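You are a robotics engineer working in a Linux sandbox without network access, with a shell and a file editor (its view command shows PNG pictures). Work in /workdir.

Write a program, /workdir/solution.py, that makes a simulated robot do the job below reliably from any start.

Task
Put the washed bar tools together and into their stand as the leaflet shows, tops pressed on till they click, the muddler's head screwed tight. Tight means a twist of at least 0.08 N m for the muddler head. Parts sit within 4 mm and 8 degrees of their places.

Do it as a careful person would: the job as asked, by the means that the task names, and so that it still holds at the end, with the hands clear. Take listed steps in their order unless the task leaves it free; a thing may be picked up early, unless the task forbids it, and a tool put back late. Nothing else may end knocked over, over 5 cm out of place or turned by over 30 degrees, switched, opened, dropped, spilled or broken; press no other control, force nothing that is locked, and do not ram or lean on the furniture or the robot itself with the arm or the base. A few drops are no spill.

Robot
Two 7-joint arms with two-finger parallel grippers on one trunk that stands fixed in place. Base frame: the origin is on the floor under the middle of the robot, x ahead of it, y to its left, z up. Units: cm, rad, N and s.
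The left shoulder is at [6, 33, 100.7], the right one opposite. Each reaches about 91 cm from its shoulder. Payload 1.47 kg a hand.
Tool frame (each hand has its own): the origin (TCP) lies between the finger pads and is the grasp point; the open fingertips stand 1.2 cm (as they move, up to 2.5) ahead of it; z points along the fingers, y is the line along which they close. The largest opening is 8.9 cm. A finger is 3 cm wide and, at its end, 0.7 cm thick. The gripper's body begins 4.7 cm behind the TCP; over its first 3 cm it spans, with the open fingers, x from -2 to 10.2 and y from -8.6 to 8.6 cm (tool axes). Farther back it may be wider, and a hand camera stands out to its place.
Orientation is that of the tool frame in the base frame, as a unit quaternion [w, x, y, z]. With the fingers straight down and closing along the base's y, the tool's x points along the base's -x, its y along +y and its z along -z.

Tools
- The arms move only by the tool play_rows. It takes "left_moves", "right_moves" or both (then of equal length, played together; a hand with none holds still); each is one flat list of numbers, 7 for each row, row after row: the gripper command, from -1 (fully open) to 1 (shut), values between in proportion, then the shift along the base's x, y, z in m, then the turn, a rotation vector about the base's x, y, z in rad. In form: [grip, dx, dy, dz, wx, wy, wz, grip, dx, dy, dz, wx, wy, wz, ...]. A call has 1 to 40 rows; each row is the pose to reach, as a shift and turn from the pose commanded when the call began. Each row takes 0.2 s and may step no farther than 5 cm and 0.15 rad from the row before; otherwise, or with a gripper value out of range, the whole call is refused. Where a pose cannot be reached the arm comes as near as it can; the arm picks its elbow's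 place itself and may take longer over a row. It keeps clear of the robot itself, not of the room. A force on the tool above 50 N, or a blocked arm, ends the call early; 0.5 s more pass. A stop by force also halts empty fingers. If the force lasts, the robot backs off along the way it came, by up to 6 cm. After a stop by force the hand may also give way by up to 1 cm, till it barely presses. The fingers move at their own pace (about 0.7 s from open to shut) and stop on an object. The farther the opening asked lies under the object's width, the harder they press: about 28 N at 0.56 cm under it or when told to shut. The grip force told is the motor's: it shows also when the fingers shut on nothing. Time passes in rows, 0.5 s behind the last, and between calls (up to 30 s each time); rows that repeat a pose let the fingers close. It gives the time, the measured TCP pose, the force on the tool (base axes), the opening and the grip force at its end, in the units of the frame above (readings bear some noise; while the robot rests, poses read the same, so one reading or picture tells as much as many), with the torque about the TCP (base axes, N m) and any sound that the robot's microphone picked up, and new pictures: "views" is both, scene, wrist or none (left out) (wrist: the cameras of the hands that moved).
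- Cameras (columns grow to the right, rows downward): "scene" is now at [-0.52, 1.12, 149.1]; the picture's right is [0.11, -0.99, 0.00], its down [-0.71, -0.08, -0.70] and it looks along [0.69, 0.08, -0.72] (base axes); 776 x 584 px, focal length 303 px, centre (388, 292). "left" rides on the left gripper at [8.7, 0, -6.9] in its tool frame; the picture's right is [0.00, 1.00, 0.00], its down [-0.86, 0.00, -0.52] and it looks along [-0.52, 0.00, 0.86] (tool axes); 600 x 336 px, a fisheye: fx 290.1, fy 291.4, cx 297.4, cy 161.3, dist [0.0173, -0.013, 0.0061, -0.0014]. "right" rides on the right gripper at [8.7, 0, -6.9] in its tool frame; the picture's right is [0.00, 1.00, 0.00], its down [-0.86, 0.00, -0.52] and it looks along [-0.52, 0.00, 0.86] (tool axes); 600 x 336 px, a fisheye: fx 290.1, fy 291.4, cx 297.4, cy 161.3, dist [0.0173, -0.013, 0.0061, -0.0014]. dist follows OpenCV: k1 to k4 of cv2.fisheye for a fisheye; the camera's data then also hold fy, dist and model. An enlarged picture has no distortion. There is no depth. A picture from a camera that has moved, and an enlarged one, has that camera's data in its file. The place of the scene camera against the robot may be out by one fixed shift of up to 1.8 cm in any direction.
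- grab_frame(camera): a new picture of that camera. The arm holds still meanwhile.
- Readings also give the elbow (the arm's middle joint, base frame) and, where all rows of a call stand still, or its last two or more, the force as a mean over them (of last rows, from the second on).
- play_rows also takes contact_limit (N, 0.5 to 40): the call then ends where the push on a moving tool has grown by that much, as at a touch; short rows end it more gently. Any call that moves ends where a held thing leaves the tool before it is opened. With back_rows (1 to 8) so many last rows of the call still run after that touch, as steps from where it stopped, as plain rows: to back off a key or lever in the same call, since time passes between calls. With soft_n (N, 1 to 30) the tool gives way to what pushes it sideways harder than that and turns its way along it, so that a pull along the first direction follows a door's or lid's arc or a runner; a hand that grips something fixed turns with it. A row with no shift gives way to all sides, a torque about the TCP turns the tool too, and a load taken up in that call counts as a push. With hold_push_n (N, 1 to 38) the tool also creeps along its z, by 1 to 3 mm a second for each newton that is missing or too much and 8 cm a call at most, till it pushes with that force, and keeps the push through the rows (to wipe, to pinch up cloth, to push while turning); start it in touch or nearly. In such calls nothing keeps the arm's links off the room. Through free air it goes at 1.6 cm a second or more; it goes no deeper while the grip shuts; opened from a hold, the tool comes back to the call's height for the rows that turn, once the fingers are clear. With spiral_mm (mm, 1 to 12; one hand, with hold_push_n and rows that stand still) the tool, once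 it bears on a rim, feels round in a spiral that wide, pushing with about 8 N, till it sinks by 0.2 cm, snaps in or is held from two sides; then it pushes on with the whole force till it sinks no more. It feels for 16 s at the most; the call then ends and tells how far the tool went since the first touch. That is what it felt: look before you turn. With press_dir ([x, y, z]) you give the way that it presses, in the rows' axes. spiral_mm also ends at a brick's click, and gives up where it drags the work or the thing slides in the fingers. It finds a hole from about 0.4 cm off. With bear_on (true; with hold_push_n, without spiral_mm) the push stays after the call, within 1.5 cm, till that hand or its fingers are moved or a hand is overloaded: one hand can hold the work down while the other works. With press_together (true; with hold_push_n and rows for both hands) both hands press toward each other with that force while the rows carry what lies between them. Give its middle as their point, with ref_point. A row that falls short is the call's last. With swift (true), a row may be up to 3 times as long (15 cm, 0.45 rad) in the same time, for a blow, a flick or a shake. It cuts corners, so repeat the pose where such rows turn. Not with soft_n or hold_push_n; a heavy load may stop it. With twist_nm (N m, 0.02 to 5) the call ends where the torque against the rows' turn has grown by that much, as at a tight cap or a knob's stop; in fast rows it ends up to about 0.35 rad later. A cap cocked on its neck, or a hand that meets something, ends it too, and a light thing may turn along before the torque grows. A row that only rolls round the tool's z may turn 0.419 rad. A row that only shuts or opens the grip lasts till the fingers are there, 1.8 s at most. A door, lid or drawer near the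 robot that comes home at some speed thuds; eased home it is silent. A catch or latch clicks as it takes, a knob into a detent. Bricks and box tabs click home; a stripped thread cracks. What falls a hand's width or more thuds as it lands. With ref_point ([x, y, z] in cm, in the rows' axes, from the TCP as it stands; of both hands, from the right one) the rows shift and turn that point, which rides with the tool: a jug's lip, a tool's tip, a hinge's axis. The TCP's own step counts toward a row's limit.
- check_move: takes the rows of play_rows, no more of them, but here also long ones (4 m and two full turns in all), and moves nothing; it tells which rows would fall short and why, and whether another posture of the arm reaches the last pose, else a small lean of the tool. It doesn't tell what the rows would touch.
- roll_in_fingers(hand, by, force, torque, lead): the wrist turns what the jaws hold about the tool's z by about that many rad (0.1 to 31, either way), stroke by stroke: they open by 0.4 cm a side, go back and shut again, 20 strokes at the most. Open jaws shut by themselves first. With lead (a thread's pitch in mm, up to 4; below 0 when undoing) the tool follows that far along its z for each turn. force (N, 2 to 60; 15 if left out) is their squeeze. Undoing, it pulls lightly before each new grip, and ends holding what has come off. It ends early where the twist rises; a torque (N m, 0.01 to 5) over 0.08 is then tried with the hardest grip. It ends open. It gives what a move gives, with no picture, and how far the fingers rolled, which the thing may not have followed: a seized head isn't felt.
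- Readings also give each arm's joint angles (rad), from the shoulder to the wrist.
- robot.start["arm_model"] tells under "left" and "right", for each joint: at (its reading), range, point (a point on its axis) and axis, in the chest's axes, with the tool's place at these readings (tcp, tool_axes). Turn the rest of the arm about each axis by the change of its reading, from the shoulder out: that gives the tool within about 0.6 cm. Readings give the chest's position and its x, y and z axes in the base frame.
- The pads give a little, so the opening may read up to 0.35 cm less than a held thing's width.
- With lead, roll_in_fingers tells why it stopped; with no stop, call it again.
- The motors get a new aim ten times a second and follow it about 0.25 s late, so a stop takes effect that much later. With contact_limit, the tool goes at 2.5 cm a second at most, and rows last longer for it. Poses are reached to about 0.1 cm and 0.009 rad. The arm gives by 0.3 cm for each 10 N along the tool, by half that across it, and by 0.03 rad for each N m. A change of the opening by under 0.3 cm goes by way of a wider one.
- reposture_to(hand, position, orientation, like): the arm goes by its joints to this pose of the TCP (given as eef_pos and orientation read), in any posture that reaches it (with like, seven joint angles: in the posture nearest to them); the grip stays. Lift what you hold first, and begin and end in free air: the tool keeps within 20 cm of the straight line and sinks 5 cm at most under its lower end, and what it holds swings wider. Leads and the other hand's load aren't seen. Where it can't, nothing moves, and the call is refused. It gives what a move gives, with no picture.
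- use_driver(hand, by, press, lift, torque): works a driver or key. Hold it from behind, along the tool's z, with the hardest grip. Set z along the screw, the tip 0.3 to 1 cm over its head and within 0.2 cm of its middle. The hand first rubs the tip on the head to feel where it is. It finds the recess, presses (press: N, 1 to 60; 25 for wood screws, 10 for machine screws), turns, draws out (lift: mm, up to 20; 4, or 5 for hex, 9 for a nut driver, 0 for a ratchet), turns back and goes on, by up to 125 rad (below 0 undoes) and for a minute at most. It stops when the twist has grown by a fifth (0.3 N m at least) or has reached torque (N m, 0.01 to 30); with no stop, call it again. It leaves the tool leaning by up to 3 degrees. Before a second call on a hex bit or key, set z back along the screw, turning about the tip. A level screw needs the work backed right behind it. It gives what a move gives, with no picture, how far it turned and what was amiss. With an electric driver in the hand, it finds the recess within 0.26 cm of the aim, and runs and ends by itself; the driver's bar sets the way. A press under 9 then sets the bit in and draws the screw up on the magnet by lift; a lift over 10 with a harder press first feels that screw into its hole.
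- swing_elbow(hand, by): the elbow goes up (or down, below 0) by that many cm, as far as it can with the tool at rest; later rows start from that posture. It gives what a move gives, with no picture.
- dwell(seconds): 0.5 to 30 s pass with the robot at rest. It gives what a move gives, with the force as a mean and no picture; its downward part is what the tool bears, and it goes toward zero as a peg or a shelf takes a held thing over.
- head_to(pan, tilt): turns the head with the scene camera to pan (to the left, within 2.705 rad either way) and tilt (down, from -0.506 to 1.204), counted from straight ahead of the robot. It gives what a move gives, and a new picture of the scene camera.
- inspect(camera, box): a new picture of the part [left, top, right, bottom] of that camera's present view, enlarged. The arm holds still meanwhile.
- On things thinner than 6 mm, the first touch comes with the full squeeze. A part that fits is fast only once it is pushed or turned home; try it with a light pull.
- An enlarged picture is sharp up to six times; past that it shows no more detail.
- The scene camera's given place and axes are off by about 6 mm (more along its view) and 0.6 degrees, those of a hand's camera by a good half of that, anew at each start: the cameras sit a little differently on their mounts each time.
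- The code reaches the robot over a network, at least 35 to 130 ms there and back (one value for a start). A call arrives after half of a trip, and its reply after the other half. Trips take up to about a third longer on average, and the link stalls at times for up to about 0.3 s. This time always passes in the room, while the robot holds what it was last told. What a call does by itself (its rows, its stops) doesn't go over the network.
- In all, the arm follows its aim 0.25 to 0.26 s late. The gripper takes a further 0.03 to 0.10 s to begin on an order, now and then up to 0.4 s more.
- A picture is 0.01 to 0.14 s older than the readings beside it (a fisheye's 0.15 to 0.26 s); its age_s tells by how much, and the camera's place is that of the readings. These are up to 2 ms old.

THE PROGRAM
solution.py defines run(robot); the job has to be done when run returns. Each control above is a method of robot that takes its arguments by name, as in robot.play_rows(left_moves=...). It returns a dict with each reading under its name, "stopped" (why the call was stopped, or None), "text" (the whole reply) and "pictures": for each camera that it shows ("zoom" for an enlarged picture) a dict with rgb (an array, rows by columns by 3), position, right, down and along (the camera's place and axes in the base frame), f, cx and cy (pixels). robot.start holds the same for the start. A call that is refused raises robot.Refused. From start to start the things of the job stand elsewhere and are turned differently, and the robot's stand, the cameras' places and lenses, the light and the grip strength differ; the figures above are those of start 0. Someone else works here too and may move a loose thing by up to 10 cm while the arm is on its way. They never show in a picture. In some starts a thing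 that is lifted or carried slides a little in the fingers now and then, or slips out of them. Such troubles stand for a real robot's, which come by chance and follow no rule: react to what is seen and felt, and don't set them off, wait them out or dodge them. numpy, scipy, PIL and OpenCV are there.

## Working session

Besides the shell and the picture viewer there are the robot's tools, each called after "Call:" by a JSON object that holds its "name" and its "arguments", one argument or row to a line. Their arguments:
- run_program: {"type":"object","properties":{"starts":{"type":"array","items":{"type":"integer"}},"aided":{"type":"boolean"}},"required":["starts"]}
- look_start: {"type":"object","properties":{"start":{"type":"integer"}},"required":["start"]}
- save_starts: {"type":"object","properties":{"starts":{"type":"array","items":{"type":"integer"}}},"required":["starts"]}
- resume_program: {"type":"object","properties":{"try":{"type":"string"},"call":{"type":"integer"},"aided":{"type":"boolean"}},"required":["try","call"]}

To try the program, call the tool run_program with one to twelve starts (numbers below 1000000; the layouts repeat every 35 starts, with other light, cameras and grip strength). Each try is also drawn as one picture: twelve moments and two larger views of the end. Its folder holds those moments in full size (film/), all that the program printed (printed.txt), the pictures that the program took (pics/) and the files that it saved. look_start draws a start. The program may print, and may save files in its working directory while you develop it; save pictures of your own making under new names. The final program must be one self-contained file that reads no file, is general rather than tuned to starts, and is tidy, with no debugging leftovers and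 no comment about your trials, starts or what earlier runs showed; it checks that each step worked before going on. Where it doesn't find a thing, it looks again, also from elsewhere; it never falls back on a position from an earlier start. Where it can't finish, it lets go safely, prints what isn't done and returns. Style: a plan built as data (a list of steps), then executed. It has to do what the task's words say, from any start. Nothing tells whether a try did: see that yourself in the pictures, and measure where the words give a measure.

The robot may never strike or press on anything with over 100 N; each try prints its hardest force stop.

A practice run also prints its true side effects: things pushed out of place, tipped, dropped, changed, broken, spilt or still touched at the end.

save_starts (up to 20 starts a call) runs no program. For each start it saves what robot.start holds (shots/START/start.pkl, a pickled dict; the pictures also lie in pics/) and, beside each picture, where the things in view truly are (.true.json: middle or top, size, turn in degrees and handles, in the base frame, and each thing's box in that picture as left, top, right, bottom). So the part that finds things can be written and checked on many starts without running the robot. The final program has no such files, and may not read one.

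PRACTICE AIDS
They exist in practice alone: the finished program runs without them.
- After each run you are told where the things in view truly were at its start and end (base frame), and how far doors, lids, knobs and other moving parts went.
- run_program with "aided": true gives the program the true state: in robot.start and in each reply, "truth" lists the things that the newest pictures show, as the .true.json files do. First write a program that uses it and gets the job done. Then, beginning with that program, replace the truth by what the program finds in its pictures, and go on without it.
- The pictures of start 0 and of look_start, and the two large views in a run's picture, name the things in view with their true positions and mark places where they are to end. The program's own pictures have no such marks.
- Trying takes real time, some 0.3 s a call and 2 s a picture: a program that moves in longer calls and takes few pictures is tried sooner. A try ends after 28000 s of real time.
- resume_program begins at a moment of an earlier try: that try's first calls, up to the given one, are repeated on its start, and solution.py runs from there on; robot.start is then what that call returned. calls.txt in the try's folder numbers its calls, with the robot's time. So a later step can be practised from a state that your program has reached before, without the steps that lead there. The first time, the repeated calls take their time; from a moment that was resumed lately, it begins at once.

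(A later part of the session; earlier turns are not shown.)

Call:
{"name": "run_program", "arguments": {
  "starts": [50,71,72,73,74,75,76,78,80,86],
  "aided": true
}}

```text
start 50: the program ran to its end; ended at 1558 s after 875 calls; force stops 0; side effects: none; picture: runs/021_start50/film.png
truly, at the start (base frame, cm): brass shaker body middle [58.0, 26.2, 84.9], turned -92.0 degrees; bitters bottle middle [66.5, 37.8, 84.8], turned -111.0 degrees; wooden muddler handle middle [51.0, 23.2, 86.9], turned -89.0 degrees; large thimble measure middle [42.3, -4.2, 83.3], turned -92.0 degrees; small thimble measure middle [39.5, 14.4, 82.7], turned 56.0 degrees; brass stirrer middle [55.7, -13.2, 89.9], turned -96.0 degrees; brass stirrer middle [55.1, -20.2, 89.9], turned -96.0 degrees; cocktail pick middle [50.3, -12.8, 85.1], turned -96.0 degrees; cocktail pick middle [44.9, -12.3, 85.1], turned -96.0 degrees; cocktail pick middle [49.6, -19.8, 85.1], turned -96.0 degrees; cocktail pick middle [44.2, -19.2, 85.1], turned -96.0 degrees; julep strainer middle [61.4, -17.3, 87.6], turned -96.0 degrees; lemon reamer middle [58.6, -27.5, 86.3], turned 127.0 degrees; brass strainer top middle [55.6, 35.9, 82.5], turned -53.0 degrees; brass shaker cap middle [40.3, 26.4, 81.0], turned -122.0 degrees; muddler head middle [48.1, 35.9, 81.3], turned -168.0 degrees
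truly, at the end (base frame, cm): brass shaker body middle [59.5, 13.9, 85.7], turned -18.0 degrees; bitters bottle middle [56.3, 6.8, 85.6], turned -128.0 degrees; wooden muddler handle middle [56.1, 0.4, 87.7], turned -142.0 degrees; large thimble measure middle [50.9, 15.0, 84.1], turned -68.0 degrees; small thimble measure middle [50.3, 9.7, 83.5], turned 1.0 degrees; brass stirrer middle [61.9, -0.4, 90.2], turned -90.0 degrees; brass stirrer middle [62.2, -5.4, 90.1], turned -89.0 degrees; cocktail pick middle [49.9, -2.6, 85.3], turned -54.0 degrees; cocktail pick middle [50.1, 4.8, 85.3], turned -83.0 degrees; cocktail pick middle [50.2, -6.0, 85.3], turned -113.0 degrees; cocktail pick middle [50.2, 1.3, 85.3], turned -101.0 degrees; julep strainer middle [62.2, 6.7, 87.8], turned -97.0 degrees; lemon reamer middle [56.2, -5.4, 87.1], turned 150.0 degrees; brass strainer top middle [59.5, 13.9, 92.3], turned -5.0 degrees; brass shaker cap middle [59.5, 13.9, 94.5], turned -129.0 degrees; muddler head middle [56.1, 0.4, 94.7], turned 153.0 degrees
#91 the top is not where it was
#248 the hand finds no room to set the julep down
#248 the hand finds no room to set the julep down
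#280 reposture_to was refused: it found no way there; nothing moved
#280 the hand finds no room to set the julep down
#349 the hand finds no room to set the julep down
#349 the hand finds no room to set the julep down
#692 the small thimble left the fingers
#874 all done

start 71: the program ran to its end; ended at 1350 s after 825 calls; force stops 0; side effects: none; picture: runs/021_start71/film.png
truly, at the start (base frame, cm): brass shaker body middle [69.1, 34.4, 84.9], turned 173.0 degrees; bitters bottle middle [49.5, 30.7, 84.8], turned 89.0 degrees; wooden muddler handle middle [65.3, 22.2, 86.9], turned -55.0 degrees; large thimble measure middle [44.3, 1.1, 83.3], turned 146.0 degrees; small thimble measure middle [67.8, -28.0, 82.7], turned -16.0 degrees; brass stirrer middle [60.5, -14.0, 89.9], turned -92.0 degrees; brass stirrer middle [60.2, -21.0, 89.9], turned -92.0 degrees; cocktail pick middle [55.0, -13.8, 85.1], turned -92.0 degrees; cocktail pick middle [49.6, -13.6, 85.1], turned -92.0 degrees; cocktail pick middle [54.7, -20.8, 85.1], turned -92.0 degrees; cocktail pick middle [49.3, -20.6, 85.1], turned -92.0 degrees; julep strainer middle [66.3, -17.7, 87.6], turned -92.0 degrees; lemon reamer middle [49.4, -28.0, 86.3], turned -127.0 degrees; brass strainer top middle [58.5, 30.3, 82.5], turned -130.0 degrees; brass shaker cap middle [46.5, 13.2, 81.0], turned 132.0 degrees; muddler head middle [53.7, 38.7, 81.3], turned -145.0 degrees
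truly, at the end (base frame, cm): brass shaker body middle [64.6, 13.8, 85.7], turned -176.0 degrees; bitters bottle middle [61.2, 6.8, 85.6], turned 82.0 degrees; wooden muddler handle middle [61.2, 0.4, 87.7], turned -51.0 degrees; large thimble measure middle [56.0, 15.0, 84.1], turned 166.0 degrees; small thimble measure middle [55.5, 9.9, 83.5], turned 35.0 degrees; brass stirrer middle [67.2, -0.1, 90.1], turned -89.0 degrees; brass stirrer middle [67.3, -5.5, 90.1], turned -89.0 degrees; cocktail pick middle [54.9, -2.6, 85.3], turned -51.0 degrees; cocktail pick middle [54.9, 4.7, 85.3], turned -77.0 degrees; cocktail pick middle [54.9, -5.9, 85.3], turned -109.0 degrees; cocktail pick middle [55.2, 1.0, 85.3], turned -159.0 degrees; julep strainer middle [67.3, 6.8, 87.8], turned -90.0 degrees; lemon reamer middle [61.3, -5.5, 87.1], turned -107.0 degrees; brass strainer top middle [64.6, 13.8, 92.3], turned -145.0 degrees; brass shaker cap middle [64.6, 13.8, 94.5], turned 140.0 degrees; muddler head middle [61.2, 0.4, 94.7], turned 111.0 degrees
#733 reposture_to was refused: it found no way there; nothing moved
#824 all done

start 72: the program ran to its end; ended at 1283 s after 780 calls; force stops 0; side effects: none; picture: runs/021_start72/film.png
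truly, at the start (base frame, cm): brass shaker body middle [73.4, 35.6, 84.9], turned -123.0 degrees; bitters bottle middle [82.1, 39.9, 84.8], turned 151.0 degrees; wooden muddler handle middle [59.8, 23.3, 86.9], turned -79.0 degrees; large thimble measure middle [66.3, 26.2, 83.3], turned -35.0 degrees; small thimble measure middle [60.6, 29.3, 82.7], turned 26.0 degrees; brass stirrer middle [66.6, -15.1, 89.9], turned -93.0 degrees; brass stirrer middle [66.2, -22.1, 89.9], turned -93.0 degrees; cocktail pick middle [61.1, -14.9, 85.1], turned -93.0 degrees; cocktail pick middle [55.7, -14.6, 85.1], turned -93.0 degrees; cocktail pick middle [60.8, -21.9, 85.1], turned -93.0 degrees; cocktail pick middle [55.4, -21.6, 85.1], turned -93.0 degrees; julep strainer middle [72.4, -18.9, 87.6], turned -93.0 degrees; lemon reamer middle [61.2, -30.2, 86.3], turned -103.0 degrees; brass strainer top middle [50.3, 39.2, 82.5], turned -56.0 degrees; brass shaker cap middle [50.8, 16.9, 81.0], turned -110.0 degrees; muddler head middle [50.9, 10.3, 81.3], turned -42.0 degrees
truly, at the end (base frame, cm): brass shaker body middle [69.5, 13.9, 85.7], turned -143.0 degrees; bitters bottle middle [66.3, 6.7, 85.6], turned 129.0 degrees; wooden muddler handle middle [66.3, 0.4, 87.7], turned -86.0 degrees; large thimble measure middle [61.1, 15.0, 84.1], turned -47.0 degrees; small thimble measure middle [60.4, 9.7, 83.5], turned 97.0 degrees; brass stirrer middle [72.2, 0.0, 90.1], turned -90.0 degrees; brass stirrer middle [72.1, -5.4, 90.1], turned -88.0 degrees; cocktail pick middle [59.8, -2.5, 85.3], turned -107.0 degrees; cocktail pick middle [59.9, 4.8, 85.3], turned -76.0 degrees; cocktail pick middle [59.9, -5.9, 85.3], turned -165.0 degrees; cocktail pick middle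 [59.8, 1.3, 85.3], turned -160.0 degrees; julep strainer middle [72.1, 6.7, 87.8], turned -90.0 degrees; lemon reamer middle [66.2, -5.4, 87.1], turned -82.0 degrees; brass strainer top middle [69.5, 13.9, 92.3], turned -81.0 degrees; brass shaker cap middle [69.5, 13.9, 94.5], turned -114.0 degrees; muddler head middle [66.3, 0.4, 94.7], turned -48.0 degrees
#361 the bottle left the fingers
#780 all done

start 73: the program ran to its end; ended at 1249 s after 779 calls; force stops 0; side effects: none; picture: runs/021_start73/film.png
truly, at the start (base frame, cm): brass shaker body middle [61.2, 23.9, 84.9], turned 145.0 degrees; bitters bottle middle [65.2, 13.3, 84.8], turned -75.0 degrees; wooden muddler handle middle [54.8, 13.0, 86.9], turned -105.0 degrees; large thimble measure middle [44.9, 11.8, 83.3], turned 70.0 degrees; small thimble measure middle [49.8, -5.0, 82.7], turned 102.0 degrees; brass stirrer middle [62.2, -24.0, 89.9], turned -90.0 degrees; brass stirrer middle [62.2, -31.0, 89.9], turned -90.0 degrees; cocktail pick middle [56.7, -24.1, 85.1], turned -90.0 degrees; cocktail pick middle [51.3, -24.1, 85.1], turned -90.0 degrees; cocktail pick middle [56.7, -31.1, 85.1], turned -90.0 degrees; cocktail pick middle [51.3, -31.1, 85.1], turned -90.0 degrees; julep strainer middle [68.2, -27.5, 87.6], turned -90.0 degrees; lemon reamer middle [62.8, -40.2, 86.3], turned -178.0 degrees; brass strainer top middle [49.7, 25.2, 82.5], turned 167.0 degrees; brass shaker cap middle [49.4, -16.6, 81.0], turned 82.0 degrees; muddler head middle [47.9, 0.8, 81.3], turned -107.0 degrees
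truly, at the end (base frame, cm): brass shaker body middle [64.5, 3.9, 85.7], turned 128.0 degrees; bitters bottle middle [61.2, -3.1, 85.6], turned -61.0 degrees; wooden muddler handle middle [61.1, -9.6, 87.7], turned -89.0 degrees; large thimble measure middle [56.0, 5.1, 84.1], turned 72.0 degrees; small thimble measure middle [55.5, -0.2, 83.5], turned 169.0 degrees; brass stirrer middle [67.2, -9.9, 90.1], turned -91.0 degrees; brass stirrer middle [67.3, -15.3, 90.1], turned -93.0 degrees; cocktail pick middle [55.2, -12.6, 85.3], turned -18.0 degrees; cocktail pick middle [55.2, -5.0, 85.3], turned -69.0 degrees; cocktail pick middle [55.1, -16.2, 85.3], turned -156.0 degrees; cocktail pick middle [54.8, -8.6, 85.3], turned -103.0 degrees; julep strainer middle [67.2, -3.2, 87.8], turned -91.0 degrees; lemon reamer middle [61.2, -15.4, 87.1], turned -153.0 degrees; brass strainer top middle [64.5, 3.9, 92.3], turned 150.0 degrees; brass shaker cap middle [64.5, 3.9, 94.5], turned 138.0 degrees; muddler head middle [61.1, -9.6, 94.7], turned -165.0 degrees
#779 all done

start 74: the program ran to its end; ended at 1314 s after 780 calls; force stops 0; side effects: none; picture: runs/021_start74/film.png
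truly, at the start (base frame, cm): brass shaker body middle [74.5, 14.0, 84.9], turned -12.0 degrees; bitters bottle middle [90.0, 25.0, 84.8], turned -139.0 degrees; wooden muddler handle middle [58.9, 11.2, 86.9], turned -94.0 degrees; large thimble measure middle [58.3, -7.9, 83.3], turned -138.0 degrees; small thimble measure middle [66.0, 26.9, 82.7], turned -75.0 degrees; brass stirrer middle [69.9, -26.4, 89.9], turned -91.0 degrees; brass stirrer middle [69.8, -33.4, 89.9], turned -91.0 degrees; cocktail pick middle [64.4, -26.4, 85.1], turned -91.0 degrees; cocktail pick middle [59.0, -26.3, 85.1], turned -91.0 degrees; cocktail pick middle [64.3, -33.4, 85.1], turned -91.0 degrees; cocktail pick middle [58.9, -33.3, 85.1], turned -91.0 degrees; julep strainer middle [75.8, -30.0, 87.6], turned -91.0 degrees; lemon reamer middle [66.6, -40.7, 86.3], turned 100.0 degrees; brass strainer top middle [60.4, 18.7, 82.5], turned -60.0 degrees; brass shaker cap middle [56.7, 6.4, 81.0], turned 94.0 degrees; muddler head middle [55.0, 29.3, 81.3], turned 160.0 degrees
truly, at the end (base frame, cm): brass shaker body middle [74.7, 4.0, 85.7], turned -20.0 degrees; bitters bottle middle [71.2, -3.2, 85.6], turned -168.0 degrees; wooden muddler handle middle [71.1, -9.5, 87.7], turned -134.0 degrees; large thimble measure middle [66.0, 5.0, 84.1], turned -124.0 degrees; small thimble measure middle [65.5, -0.1, 83.5], turned -61.0 degrees; brass stirrer middle [77.3, -10.0, 90.1], turned -90.0 degrees; brass stirrer middle [77.3, -15.3, 90.1], turned -91.0 degrees; cocktail pick middle [65.2, -12.2, 85.3], turned -78.0 degrees; cocktail pick middle [65.2, -5.1, 85.3], turned -72.0 degrees; cocktail pick middle [65.2, -16.1, 85.3], turned 5.0 degrees; cocktail pick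 middle [64.9, -8.6, 85.3], turned -154.0 degrees; julep strainer middle [77.2, -3.1, 87.8], turned -90.0 degrees; lemon reamer middle [71.2, -15.3, 87.1], turned 122.0 degrees; brass strainer top middle [74.7, 4.0, 92.3], turned -54.0 degrees; brass shaker cap middle [74.7, 4.0, 94.5], turned 24.0 degrees; muddler head middle [71.1, -9.5, 94.7], turned 117.0 degrees
#780 all done

start 75: the program ran to its end; ended at 1302 s after 750 calls; force stops 0; side effects: none; picture: runs/021_start75/film.png
truly, at the start (base frame, cm): brass shaker body middle [74.2, 25.9, 84.9], turned -58.0 degrees; bitters bottle middle [55.0, 17.2, 84.8], turned 73.0 degrees; wooden muddler handle middle [56.3, 23.3, 86.9], turned -110.0 degrees; large thimble measure middle [54.4, 1.2, 83.3], turned 88.0 degrees; small thimble measure middle [55.4, -8.3, 82.7], turned 10.0 degrees; brass stirrer middle [72.2, -14.0, 89.9], turned -90.0 degrees; brass stirrer middle [72.2, -21.0, 89.9], turned -90.0 degrees; cocktail pick middle [66.7, -14.1, 85.1], turned -90.0 degrees; cocktail pick middle [61.3, -14.1, 85.1], turned -90.0 degrees; cocktail pick middle [66.7, -21.1, 85.1], turned -90.0 degrees; cocktail pick middle [61.3, -21.1, 85.1], turned -90.0 degrees; julep strainer middle [78.2, -17.5, 87.6], turned -90.0 degrees; lemon reamer middle [55.9, -29.2, 86.3], turned -28.0 degrees; brass strainer top middle [59.8, 33.7, 82.5], turned -106.0 degrees; brass shaker cap middle [85.4, 43.2, 81.0], turned 102.0 degrees; muddler head middle [56.2, 7.8, 81.3], turned 135.0 degrees
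truly, at the end (base frame, cm): brass shaker body middle [74.5, 13.9, 85.7], turned -67.0 degrees; bitters bottle middle [71.2, 6.8, 85.6], turned 84.0 degrees; wooden muddler handle middle [71.1, 0.4, 87.7], turned -113.0 degrees; large thimble measure middle [66.0, 15.0, 84.1], turned 105.0 degrees; small thimble measure middle [65.4, 9.7, 83.5], turned 49.0 degrees; brass stirrer middle [77.2, -0.1, 90.1], turned -90.0 degrees; brass stirrer middle [77.3, -5.5, 90.1], turned -92.0 degrees; cocktail pick middle [64.8, -2.5, 85.3], turned -33.0 degrees; cocktail pick middle [64.9, 4.7, 85.3], turned -72.0 degrees; cocktail pick middle [65.1, -6.1, 85.3], turned -1.0 degrees; cocktail pick middle [65.2, 1.3, 85.3], turned -115.0 degrees; julep strainer middle [77.3, 6.8, 87.8], turned -92.0 degrees; lemon reamer middle [71.2, -5.4, 87.1], turned -9.0 degrees; brass strainer top middle [74.5, 13.9, 92.3], turned -121.0 degrees; brass shaker cap middle [74.5, 13.9, 94.5], turned 80.0 degrees; muddler head middle [71.1, 0.4, 94.7], turned 178.0 degrees
#750 all done

start 76: the program ran to its end; ended at 1176 s after 713 calls; force stops 0; side effects: none; picture: runs/021_start76/film.png
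truly, at the start (base frame, cm): brass shaker body middle [80.0, 31.2, 84.9], turned -29.0 degrees; bitters bottle middle [60.7, 32.3, 84.8], turned -27.0 degrees; wooden muddler handle middle [49.7, 12.7, 86.9], turned -115.0 degrees; large thimble measure middle [54.9, 2.7, 83.3], turned -179.0 degrees; small thimble measure middle [57.3, -33.7, 82.7], turned 96.0 degrees; brass stirrer middle [64.8, -19.1, 89.9], turned -88.0 degrees; brass stirrer middle [65.0, -26.1, 89.9], turned -88.0 degrees; cocktail pick middle [59.3, -19.3, 85.1], turned -88.0 degrees; cocktail pick middle [53.9, -19.5, 85.1], turned -88.0 degrees; cocktail pick middle [59.5, -26.3, 85.1], turned -88.0 degrees; cocktail pick middle [54.1, -26.5, 85.1], turned -88.0 degrees; julep strainer middle [70.9, -22.4, 87.6], turned -88.0 degrees; lemon reamer middle [49.4, -7.7, 86.3], turned -170.0 degrees; brass strainer top middle [52.1, 33.0, 82.5], turned -121.0 degrees; brass shaker cap middle [49.1, 7.2, 81.0], turned -88.0 degrees; muddler head middle [47.9, -0.6, 81.3], turned -122.0 degrees
truly, at the end (base frame, cm): brass shaker body middle [69.5, 8.9, 85.7], turned -47.0 degrees; bitters bottle middle [66.1, 1.9, 85.6], turned -54.0 degrees; wooden muddler handle middle [66.1, -4.7, 87.7], turned -153.0 degrees; large thimble measure middle [61.0, 10.0, 84.1], turned -170.0 degrees; small thimble measure middle [60.4, 4.8, 83.5], turned 132.0 degrees; brass stirrer middle [72.2, -4.9, 90.1], turned -90.0 degrees; brass stirrer middle [72.1, -10.4, 90.1], turned -91.0 degrees; cocktail pick middle [59.9, -7.5, 85.3], turned -75.0 degrees; cocktail pick middle [59.9, -0.3, 85.3], turned -70.0 degrees; cocktail pick middle [59.9, -10.8, 85.3], turned -157.0 degrees; cocktail pick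 middle [59.9, -3.6, 85.3], turned -154.0 degrees; julep strainer middle [72.2, 1.8, 87.8], turned -90.0 degrees; lemon reamer middle [66.1, -10.5, 87.1], turned -179.0 degrees; brass strainer top middle [69.5, 8.9, 92.3], turned -157.0 degrees; brass shaker cap middle [69.5, 8.9, 94.5], turned -153.0 degrees; muddler head middle [66.1, -4.7, 94.7], turned -132.0 degrees
#320 no longer in place: large thimble
#713 all done

start 78: the program ran to its end; ended at 1226 s after 731 calls; force stops 0; side effects: none; picture: runs/021_start78/film.png
truly, at the start (base frame, cm): brass shaker body middle [65.2, 25.0, 84.9], turned 87.0 degrees; bitters bottle middle [63.3, 17.2, 84.8], turned -158.0 degrees; wooden muddler handle middle [46.4, 7.4, 86.9], turned -125.0 degrees; large thimble measure middle [53.4, 21.2, 83.3], turned -135.0 degrees; small thimble measure middle [53.9, -35.5, 82.7], turned -137.0 degrees; brass stirrer middle [60.6, -21.0, 89.9], turned -95.0 degrees; brass stirrer middle [60.1, -27.9, 89.9], turned -95.0 degrees; cocktail pick middle [55.2, -20.6, 85.1], turned -95.0 degrees; cocktail pick middle [49.8, -20.2, 85.1], turned -95.0 degrees; cocktail pick middle [54.6, -27.6, 85.1], turned -95.0 degrees; cocktail pick middle [49.2, -27.1, 85.1], turned -95.0 degrees; julep strainer middle [66.3, -24.9, 87.6], turned -95.0 degrees; lemon reamer middle [44.9, -11.4, 86.3], turned -26.0 degrees; brass strainer top middle [54.1, 30.4, 82.5], turned -106.0 degrees; brass shaker cap middle [45.7, 30.9, 81.0], turned -48.0 degrees; muddler head middle [62.5, 35.5, 81.3], turned -67.0 degrees
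truly, at the end (base frame, cm): brass shaker body middle [64.6, 9.1, 85.7], turned 72.0 degrees; bitters bottle middle [61.1, 1.9, 85.6], turned -98.0 degrees; wooden muddler handle middle [61.2, -4.5, 87.7], turned -157.0 degrees; large thimble measure middle [56.0, 10.0, 84.1], turned -145.0 degrees; small thimble measure middle [55.3, 4.8, 83.5], turned -81.0 degrees; brass stirrer middle [67.2, -5.0, 90.1], turned -91.0 degrees; brass stirrer middle [67.2, -10.3, 90.1], turned -89.0 degrees; cocktail pick middle [55.0, -7.5, 85.3], turned -80.0 degrees; cocktail pick middle [55.0, 0.0, 85.3], turned -73.0 degrees; cocktail pick middle [54.9, -10.9, 85.3], turned -164.0 degrees; cocktail pick middle [54.9, -3.7, 85.3], turned -158.0 degrees; julep strainer middle [67.2, 1.8, 87.8], turned -91.0 degrees; lemon reamer middle [61.1, -10.3, 87.1], turned -32.0 degrees; brass strainer top middle [64.6, 9.1, 92.3], turned -140.0 degrees; brass shaker cap middle [64.6, 9.1, 94.5], turned -67.0 degrees; muddler head middle [61.2, -4.5, 94.7], turned 169.0 degrees
#85 no longer in place: red syrup
#329 the bottle left the fingers
#731 all done

start 80: the program ran to its end; ended at 1240 s after 716 calls; force stops 0; side effects: none; picture: runs/021_start80/film.png
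truly, at the start (base frame, cm): brass shaker body middle [73.7, 31.8, 84.9], turned -89.0 degrees; bitters bottle middle [72.2, 24.7, 84.8], turned -87.0 degrees; wooden muddler handle middle [62.9, 21.9, 86.9], turned -71.0 degrees; large thimble measure middle [63.8, -29.8, 83.3], turned -3.0 degrees; small thimble measure middle [55.6, -5.8, 82.7], turned -137.0 degrees; brass stirrer middle [72.2, -14.0, 89.9], turned -90.0 degrees; brass stirrer middle [72.2, -21.0, 89.9], turned -90.0 degrees; cocktail pick middle [66.7, -14.1, 85.1], turned -90.0 degrees; cocktail pick middle [61.3, -14.1, 85.1], turned -90.0 degrees; cocktail pick middle [66.7, -21.1, 85.1], turned -90.0 degrees; cocktail pick middle [61.3, -21.1, 85.1], turned -90.0 degrees; julep strainer middle [78.2, -17.5, 87.6], turned -90.0 degrees; lemon reamer middle [56.5, -27.8, 86.3], turned -118.0 degrees; brass strainer top middle [56.1, 24.4, 82.5], turned 89.0 degrees; brass shaker cap middle [59.5, 0.6, 81.0], turned -106.0 degrees; muddler head middle [55.0, 10.2, 81.3], turned -61.0 degrees
truly, at the end (base frame, cm): brass shaker body middle [74.5, 14.0, 85.7], turned -43.0 degrees; bitters bottle middle [71.3, 6.7, 85.6], turned -82.0 degrees; wooden muddler handle middle [71.1, 0.5, 87.7], turned -70.0 degrees; large thimble measure middle [66.1, 14.9, 84.1], turned 32.0 degrees; small thimble measure middle [65.4, 9.8, 83.5], turned -99.0 degrees; brass stirrer middle [77.2, -0.1, 90.1], turned -90.0 degrees; brass stirrer middle [77.2, -5.3, 90.1], turned -91.0 degrees; cocktail pick middle [64.8, -2.6, 85.3], turned -35.0 degrees; cocktail pick middle [64.8, 4.6, 85.3], turned -74.0 degrees; cocktail pick middle [64.9, -5.9, 85.3], turned -164.0 degrees; cocktail pick middle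 [65.0, 1.3, 85.3], turned -115.0 degrees; julep strainer middle [77.3, 6.9, 87.8], turned -90.0 degrees; lemon reamer middle [71.2, -5.4, 87.1], turned -101.0 degrees; brass strainer top middle [74.5, 14.0, 92.3], turned 84.0 degrees; brass shaker cap middle [74.5, 14.0, 94.5], turned -135.0 degrees; muddler head middle [71.1, 0.5, 94.7], turned -62.0 degrees
#85 no longer in place: red syrup
#716 all done

start 86: the program ran to its end; ended at 1223 s after 715 calls; force stops 0; side effects: none; picture: runs/021_start86/film.png
truly, at the start (base frame, cm): brass shaker body middle [67.9, 31.0, 84.9], turned 33.0 degrees; bitters bottle middle [63.6, 21.0, 84.8], turned -170.0 degrees; wooden muddler handle middle [56.4, 21.4, 86.9], turned -122.0 degrees; large thimble measure middle [48.3, 1.5, 83.3], turned 179.0 degrees; small thimble measure middle [47.3, -14.2, 82.7], turned -84.0 degrees; brass stirrer middle [59.9, -22.1, 89.9], turned -83.0 degrees; brass stirrer middle [60.7, -29.1, 89.9], turned -83.0 degrees; cocktail pick middle [54.4, -22.9, 85.1], turned -83.0 degrees; cocktail pick middle [49.1, -23.6, 85.1], turned -83.0 degrees; cocktail pick middle [55.3, -29.8, 85.1], turned -83.0 degrees; cocktail pick middle [50.0, -30.5, 85.1], turned -83.0 degrees; julep strainer middle [66.2, -24.8, 87.6], turned -83.0 degrees; lemon reamer middle [47.9, -7.1, 86.3], turned 40.0 degrees; brass strainer top middle [57.7, 28.7, 82.5], turned 7.0 degrees; brass shaker cap middle [45.1, 7.0, 81.0], turned -16.0 degrees; muddler head middle [49.0, 20.1, 81.3], turned -86.0 degrees
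truly, at the end (base frame, cm): brass shaker body middle [64.6, 9.1, 85.7], turned 1.0 degrees; bitters bottle middle [61.3, 1.8, 85.6], turned -173.0 degrees; wooden muddler handle middle [61.1, -4.5, 87.7], turned -176.0 degrees; large thimble measure middle [56.1, 10.0, 84.1], turned -168.0 degrees; small thimble measure middle [55.4, 4.9, 83.5], turned 23.0 degrees; brass stirrer middle [67.3, -5.0, 90.1], turned -89.0 degrees; brass stirrer middle [67.3, -10.4, 90.1], turned -91.0 degrees; cocktail pick middle [55.2, -7.5, 85.3], turned -85.0 degrees; cocktail pick middle [54.8, -0.4, 85.3], turned -58.0 degrees; cocktail pick middle [55.1, -11.2, 85.3], turned 4.0 degrees; cocktail pick middle [55.2, -4.0, 85.3], turned -139.0 degrees; julep strainer middle [67.2, 1.8, 87.8], turned -90.0 degrees; lemon reamer middle [61.1, -10.4, 87.1], turned 31.0 degrees; brass strainer top middle [64.6, 9.1, 92.3], turned 19.0 degrees; brass shaker cap middle [64.6, 9.1, 94.5], turned -5.0 degrees; muddler head middle [61.1, -4.5, 94.7], turned -106.0 degrees
#59 the body is not where it was
#67 no longer in place: small thimble
#715 all done
```

```bash
cd /workdir; awk '/===== put stirrer 2/{p=1} /===== put reamer/{p=0} p' runs/021_start50/trace.txt | cut -c1-230; echo; grep -B8 -A12 "refused" runs/021_start71/trace.txt | cut -c1-230 | head -40
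```

```text
#158 t260 ===== put stirrer 2
#158 t260 transfer stirrer 2 right p33 h-5 r1.5 o2.3 -> right p33 h-0 r1.4 o1.7 (0s)
#165 t271 confirm stirrer 2 [55.08 -20.15 80.60] tilt 0.2 yaw -5 score 0.80 TRUE d[-0.01  0.02  0.05] yaw -6.0 {'tilt': 0} stand [56.22  6.84] (2s)
#171 t278 close_on stirrer 2 gap 0.60 of 0.54 F[ 0.3  0.5 -0.3] (1s)
#177 t295 in hand stirrer 2 [62.32 -5.38 86.42] tilt 0.1 yaw -1 moved [ 0.04  0.07 -0.  ] score 0.81 n4 TRUE d[ 0.02  0.01 -0.03] yaw 0.0 {'tilt': 0}
#184 t306    play_rows right {'contact_limit': 3} [] stopped in row 27 (right hand): the force on the tool changed by as much as was asked; the [61.76, -5.38, 93.11] F [-0.3, -0.4, 0.9] T [-0.02, 0.01, 0.04] g 0.6
#184 t306 lower stirrer 2 True short 0.02 off [0.03 0.04] (5s)
#188 t309 confirm stirrer 2 [62.20 -5.36 80.80] tilt 0.1 yaw -0 score 0.75 TRUE d[0.01 0.03 0.05] yaw 1.0 {'tilt': 0} stand [56.23  6.85] (2s)
#192 t314 ===== put julep
#192 t314 transfer julep NONE (2s)
#192 t314 transfer julep right p46 h43 r1.2 o2.9 -> right p46 h48 r1.6 o2.3 (1s)
#192 t314 transfer reamer right p30 h6 r1.6 o5.0 -> right p30 h1 r1.6 o5.0 (0s)
#200 t325 confirm reamer [58.70 -27.52 80.00] tilt 0.0 yaw 0 score 0.56 TRUE d[ 0.1  -0.02  0.  ] yaw 217.0 {'tilt': 0} stand [56.22  6.84] (3s)
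#206 t333 close_on reamer gap 3.33 of 3.24 F[ 0.  -0.3 -0.4] (1s)
#212 t340 in hand reamer [53.27 -32.10 82.37] tilt 0.3 yaw -5 moved [-0.02 -0.04  0.  ] score 0.51 n20 TRUE d[ 0.1  -0.03 -0.03] yaw 212.0 {'tilt': 0}
#216 t345    play_rows right {'contact_limit': 3} [] stopped in row 4 (right hand): the force on the tool changed by as much as was asked; the  [53.01, -32.1, 90.26] F [0.6, -0.2, 0.8] T [-0.01, 0.01, -0.01] g 3.33
#216 t345 lower reamer True short -0.02 off [0.08 0.05] (1s)
#221 t348 confirm reamer [53.27 -32.17 80.00] tilt 0.0 yaw -5 score 0.55 TRUE d[0.07 0.03 0.  ] yaw 212.0 {'tilt': 0} stand [56.22  6.84] (2s)
#225 t352 transfer julep right p46 h43 r1.2 o2.9 -> right p46 h48 r1.6 o2.3 (1s)
#232 t364 confirm julep [61.36 -17.28 80.60] tilt 0.2 yaw -6 score 0.77 TRUE d[-0.02  0.01 -0.01] yaw -6.0 {'tilt': 0} stand [56.22  6.84] (3s)
#239 t372 close_on julep gap 1.16 of 1.14 F[-0.1  0.   0.5] (1s)
#246 t396 in hand julep [61.87 6.79 84.10] tilt 3.1 yaw -0 moved [-0.37 -0.05 -2.29] score 0.82 n94 TRUE d[ 0.03  0.09 -2.32] yaw 0.0 {'tilt': 0}
#248 t400 PRINT the hand finds no room to set the julep down
#248 t400 PRINT the hand finds no room to set the julep down
#249 t404    play_rows right {'contact_limit': 2} [] stopped in row 19 (right hand): the force on the tool changed by as much as was asked; the [61.3, 5.87, 90.58] F [-0.1, -0.1, 0.5] T [-0.06, 0.0, 0.03] g 1.16
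#266 t432 fit_fallen julep at [67.7  6.6 82.5] views 3: [62.15 6.87 80.80] tilt 0.4 yaw -61 score 0.82 (6s)
#266 t432 hunt julep [62.15 6.87 80.80] tilt 0.4 yaw -61 TRUE d[ 0.03  0.03 -0.01] yaw -61.0 {'tilt': 0} (22s)
#266 t432 ===== put julep
#266 t432 transfer julep NONE (1s)
#266 t432 transfer julep NONE (1s)
#266 t432 rescue julep [62.15 6.87 80.80] tilt 0.4 yaw -61 right p55 h29 r1.6 o2.9 -> right p55 h84 r1.6 o2.9 m1.4 w1.14 rack (5s)
#273 t457 confirm julep [62.18 6.84 80.80] tilt 0.3 yaw -61 score 0.89 TRUE d[ 0.06  0.02 -0.01] yaw -61.0 {'tilt': 0} stand [56.23  6.84] (2s)
#278 t466 close_on julep gap 1.15 of 1.14 F[-0.2  0.8  0.9] (1s)
#280 t481 REFUSED reposture_to reposture_to was refused: it found no way there; nothing moved
#280 t481 PRINT reposture_to was refused: it found no way there; nothing moved
#280 t481 PRINT the hand finds no room to set the julep down
#283 t501    play_rows right {'contact_limit': 2} [] stopped in row 12 (right hand): the force on the tool changed by as much as was asked; the [61.56, 6.45, 88.96] F [1.4, 0.0, 0.1] T [-0.02, -0.08, 0.02] g 1.15
#299 t529 fit_fallen julep at [65.8  8.7 82.5] views 3: [62.17 6.92 80.80] tilt 0.2 yaw -240 score 0.86 (6s)
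#299 t529 hunt julep [62.17 6.92 80.80] tilt 0.2 yaw -240 TRUE d[-0.02  0.1  -0.01] yaw -60.0 {'tilt': 0} (21s)
#299 t529 ===== put julep
#299 t529 transfer julep NONE (1s)
#299 t529 transfer julep NONE (1s)
#299 t529 rescue julep [62.17 6.92 80.80] tilt 0.2 yaw -240 right p45 h45 r1.3 o2.9 -> right p45 h99 r1.3 o2.9 m1.4 w1.14 rack (5s)
#306 t552 confirm julep [62.17 6.92 80.80] tilt 0.3 yaw -240 score 0.90 TRUE d[-0.06  0.1  -0.01] yaw -60.0 {'tilt': 0} stand [56.18  6.85] (2s)
#311 t561 close_on julep gap 1.18 of 1.14 F[ 0.3 -0.1 -0.1] (1s)
#317 t584 in hand julep [61.49 -17.32 85.60] tilt 0.3 yaw -184 moved [ 0.04 -0.04 -0.58] score 0.91 n40 TRUE d[ 0.06 -0.04 -0.01] yaw -3.0 {'tilt': 0}
#322 t595    play_rows right {'contact_limit': 3} [] stopped in row 26 (right hand): the force on the tool changed by as much as was asked; the [61.65, -18.86, 87.47] F [0.0, 0.7, 1.0] T [0.01, 0.04, 0.01] g 1.12
#322 t595 lower julep True short 0.03 off [0.1 0. ] (5s)
#326 t598 confirm julep [61.44 -17.30 80.60] tilt 0.0 yaw -185 score 0.88 TRUE d[ 0.04  0.   -0.01] yaw -5.0 {'tilt': 0} stand [56.18  6.85] (2s)
#330 t604 ===== put julep
#330 t604 transfer julep right p46 h43 r1.2 o2.9 -> right p46 h48 r0.5 o2.9 (1s)
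#330 t604 transfer julep right p46 h43 r1.2 o2.9 -> right p46 h48 r0.5 o2.9 (1s)
#337 t616 confirm julep [61.43 -17.24 80.60] tilt 0.2 yaw -185 score 0.79 TRUE d[ 0.04  0.05 -0.01] yaw -5.0 {'tilt': 0} stand [56.22  6.84] (2s)
#342 t623 close_on julep gap 1.16 of 1.14 F[ 0.7  0.5 -0.2] (1s)
#348 t646 in hand julep [61.85 6.80 84.13] tilt 2.7 yaw -180 moved [-0.36  0.01 -2.26] score 0.85 n94 TRUE d[-0.02  0.04 -2.29] yaw 0.0 {'tilt': 0}
#349 t650 PRINT the hand finds no room to set the julep down
#349 t650 PRINT the hand finds no room to set the julep down
#350 t655    play_rows right {'contact_limit': 2} [] stopped in row 24 (right hand): the force on the tool changed by as much as was asked; the [61.22, 5.77, 89.06] F [-0.1, -0.5, -0.6] T [-0.02, 0.0, 0.03] g 1.16
#367 t684 fit_fallen julep at [67.4  7.5 82.5] views 3: [62.19 6.83 80.80] tilt 0.4 yaw -6 score 0.80 (6s)
#367 t684 hunt julep [62.19 6.83 80.80] tilt 0.4 yaw -6 TRUE d[-0.    0.08 -0.01] yaw -7.0 {'tilt': 0} (20s)
#367 t684 ===== put stirrer 1
#367 t684 transfer stirrer 1 right p33 h-11 r1.6 o2.3 -> right p33 h-6 r1.5 o2.3 (0s)
#374 t699 confirm stirrer 1 [55.75 -13.19 80.60] tilt 0.1 yaw -6 score 0.82 TRUE d[0.07 0.11 0.05] yaw -6.0 {'tilt': 0} stand [56.22  6.84] (2s)
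#380 t707 close_on stirrer 1 gap 0.60 of 0.54 F[0.7 0.1 0.4] (1s)
#386 t721 in hand stirrer 1 [62.36 0.08 86.42] tilt 0.2 yaw 1 moved [ 0.07  0.02 -0.  ] score 0.83 n4 TRUE d[ 0.13 -0.01 -0.03] yaw 0.0 {'tilt': 0}
#390 t730    play_rows right {'contact_limit': 3} [] stopped in row 27 (right hand): the force on the tool changed by as much as was asked; the [61.58, 0.01, 93.13] F [-1.1, -0.9, 0.6] T [-0.02, 0.01, 0.01] g 0.6
#390 t730 lower stirrer 1 True short -0.01 off [-0.06 -0.04] (5s)
#394 t733 confirm stirrer 1 [62.35 0.14 80.80] tilt 3.7 yaw 0 score 0.83 TRUE d[ 0.12  0.04 -0.07] yaw 0.0 {'tilt': 3} stand [56.25  6.84] (2s)

#706 t1160 in hand pick 2 [55.05 0.93 86.39] tilt 1.5 yaw -70 moved [ 0.15 -0.14  0.  ] score 0.82 n2 TRUE d[ 0.01 -0.06 -0.01] yaw -69.0 {'tilt': 0}
#711 t1170    play_rows right {'contact_limit': 3} [] stopped in row 27 (right hand): the force on the tool changed by as much as was asked; the [55.23, 0.9, 90.31] F [0.2, 0.5, 0.9] T [0.0, 0.0, 0.0] g 1.16
#711 t1170 lower pick 2 True short -0.04 off [0.05 0.  ] (4s)
#715 t1174 confirm pick 2 [55.05 1.27 80.80] tilt 3.6 yaw -70 score 0.83 TRUE d[ 0.    0.03 -0.  ] yaw -69.0 {'tilt': 3} stand [61.32  6.71] (2s)
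#719 t1181 ===== put pick 3
#719 t1181 transfer pick 3 right p42 h19 r1.6 o3.0 -> right p40 h77 r0.8 o3.0 (0s)
#726 t1192 confirm pick 3 [55.08 -13.71 80.60] tilt 2.2 yaw -2 score 0.91 TRUE d[-0.04 -0.03  0.  ] yaw -2.0 {'tilt': 2} stand [61.21  6.74] (1s)
#731 t1199 close_on pick 3 gap 1.19 of 1.18 F[ 0.6 -0.7 -0.4] (1s)
#733 t1211 REFUSED reposture_to reposture_to was refused: it found no way there; nothing moved
#733 t1211 PRINT reposture_to was refused: it found no way there; nothing moved
#738 t1222 in hand pick 3 [55.00 -13.86 86.30] tilt 1.1 yaw -15 moved [-0.1   0.03  0.1 ] score 0.87 n2 TRUE d[-0.02  0.07  0.1 ] yaw -15.0 {'tilt': 1}
#742 t1231    play_rows right {'contact_limit': 3} [] stopped in row 26 (right hand): the force on the tool changed by as much as was asked; the [53.97, -13.86, 90.21] F [0.8, 0.2, 0.4] T [-0.01, -0.04, 0.0] g 1.19
#742 t1231 lower pick 3 True short 0.11 off [-0.07 -0.01] (5s)
#746 t1234 confirm pick 3 [54.89 -13.82 80.60] tilt 3.1 yaw -16 score 0.96 TRUE d[-0.12  0.03 -0.  ] yaw -14.0 {'tilt': 2} stand [61.21  6.74] (2s)
#750 t1240 ===== put pick 3
#750 t1240 transfer pick 3 right p37 h23 r1.6 o3.0 -> right p40 h77 r0.8 o3.0 (0s)
#757 t1251 confirm pick 3 [54.87 -13.87 80.60] tilt 3.0 yaw -16 score 0.96 TRUE d[-0.14 -0.02 -0.  ] yaw -14.0 {'tilt': 2} stand [61.21  6.74] (2s)
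#762 t1256 close_on pick 3 gap 1.17 of 1.18 F[-1.3  1.1 -0.3] (1s)
#768 t1267 in hand pick 3 [54.94 -2.32 86.42] tilt 0.9 yaw 38 moved [-0.04  0.09  0.  ] score 0.88 n2 TRUE d[-0.06 -0.09  0.02] yaw 39.0 {'tilt': 1}
#775 t1278    play_rows right {'contact_limit': 3} [] stopped in row 25 (right hand): the force on the tool changed by as much as was asked; the [54.76, -3.3, 90.34] F [-0.3, 0.4, 1.2] T [0.03, 0.0, 0.01] g 1.17
#775 t1278 lower pick 3 True short 0.00 off [-0.07 -0.01] (4s)
#779 t1280 confirm pick 3 [55.02 -2.38 80.80] tilt 2.8 yaw 38 score 0.89 TRUE d[ 0.02  0.02 -0.  ] yaw 39.0 {'tilt': 2} stand [61.23  6.72] (2s)
```

```bash
cd /workdir; ls; ls dev dev/src dev/bak; wc -l dev/src/*.py; cat dev/build.sh
```

```text
dev
pics
runs
shots
solution.py
start0
dev:
_e.py
a1.py
a2.py
a3.py
a4.py
a5.py
a6.py
a7.py
bak
base.py
base2.py
build.sh
cal0.pkl
cal011.pkl
cam.py
case.py
col.py
dd.py
drop.py
dry.py
e1.py
e10.py
e2.py
e3.py
e4.py
e5.py
e6.py
e7.py
e8.py
e9.py
ed.py
f1.py
g1.py
g2.py
g3.py
g4.py
hook.py
inject.py
inst.py
k2.py
kin.py
layouts.pkl
lib.py
m1.py
m2.py
m3.py
out
prof.py
rp.py
sheet.py
src
stands.pkl
t1.py
t10.py
t2.py
t3.py
t4.py
t5.py
t6.py
t7.py
t8.py
t9.py
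u1.py
u2.py
u3.py
u4.py
u5.py
u6.py
u7.py
v1.py
v2.py
v3.py
v4.py
var.py
w1.py
w2.py
w3.py
w4.py
w5.py
x1.py
x2.py
x3.py
x4.py
x5.py
x6.py
x7.py
y1.py
y2.py
y3.py
y4.py
y5.py
y6.py
z1.py
z2.py
z3.py
z3.sh
z4.py
z5.py
z6.py
z7.py
z8.py
z9.py

dev/bak:
21_221104
21_221114
21_231640
21_231722
22_011428
22_015539
22_025317
22_025359
22_025459
22_025540
22_025624
22_033326
22_044808
22_055401
22_084659
22_132046

dev/src:
p1_geometry.py
p2_arm.py
p3_shapes.py
p4_vision.py
p5_world.py
p6_planner.py
p7_job.py
p8_plan.py
   192 dev/src/p1_geometry.py
   241 dev/src/p2_arm.py
   272 dev/src/p3_shapes.py
   406 dev/src/p4_vision.py
   383 dev/src/p5_world.py
   443 dev/src/p6_planner.py
   546 dev/src/p7_job.py
    73 dev/src/p8_plan.py
  2556 total
#!/bin/bash
# build.sh [final | extra files...]
cd /workdir/dev
if [ "$1" = final ]; then cat src/p*.py > ../solution.py; else cat src/p*.py hook.py "$@" > ../solution.py; fi
d=bak/$(date +%d_%H%M%S); mkdir -p $d; cp -r src hook.py $d/
python3 -m py_compile ../solution.py && wc -l ../solution.py; rm -rf ../__pycache__
```

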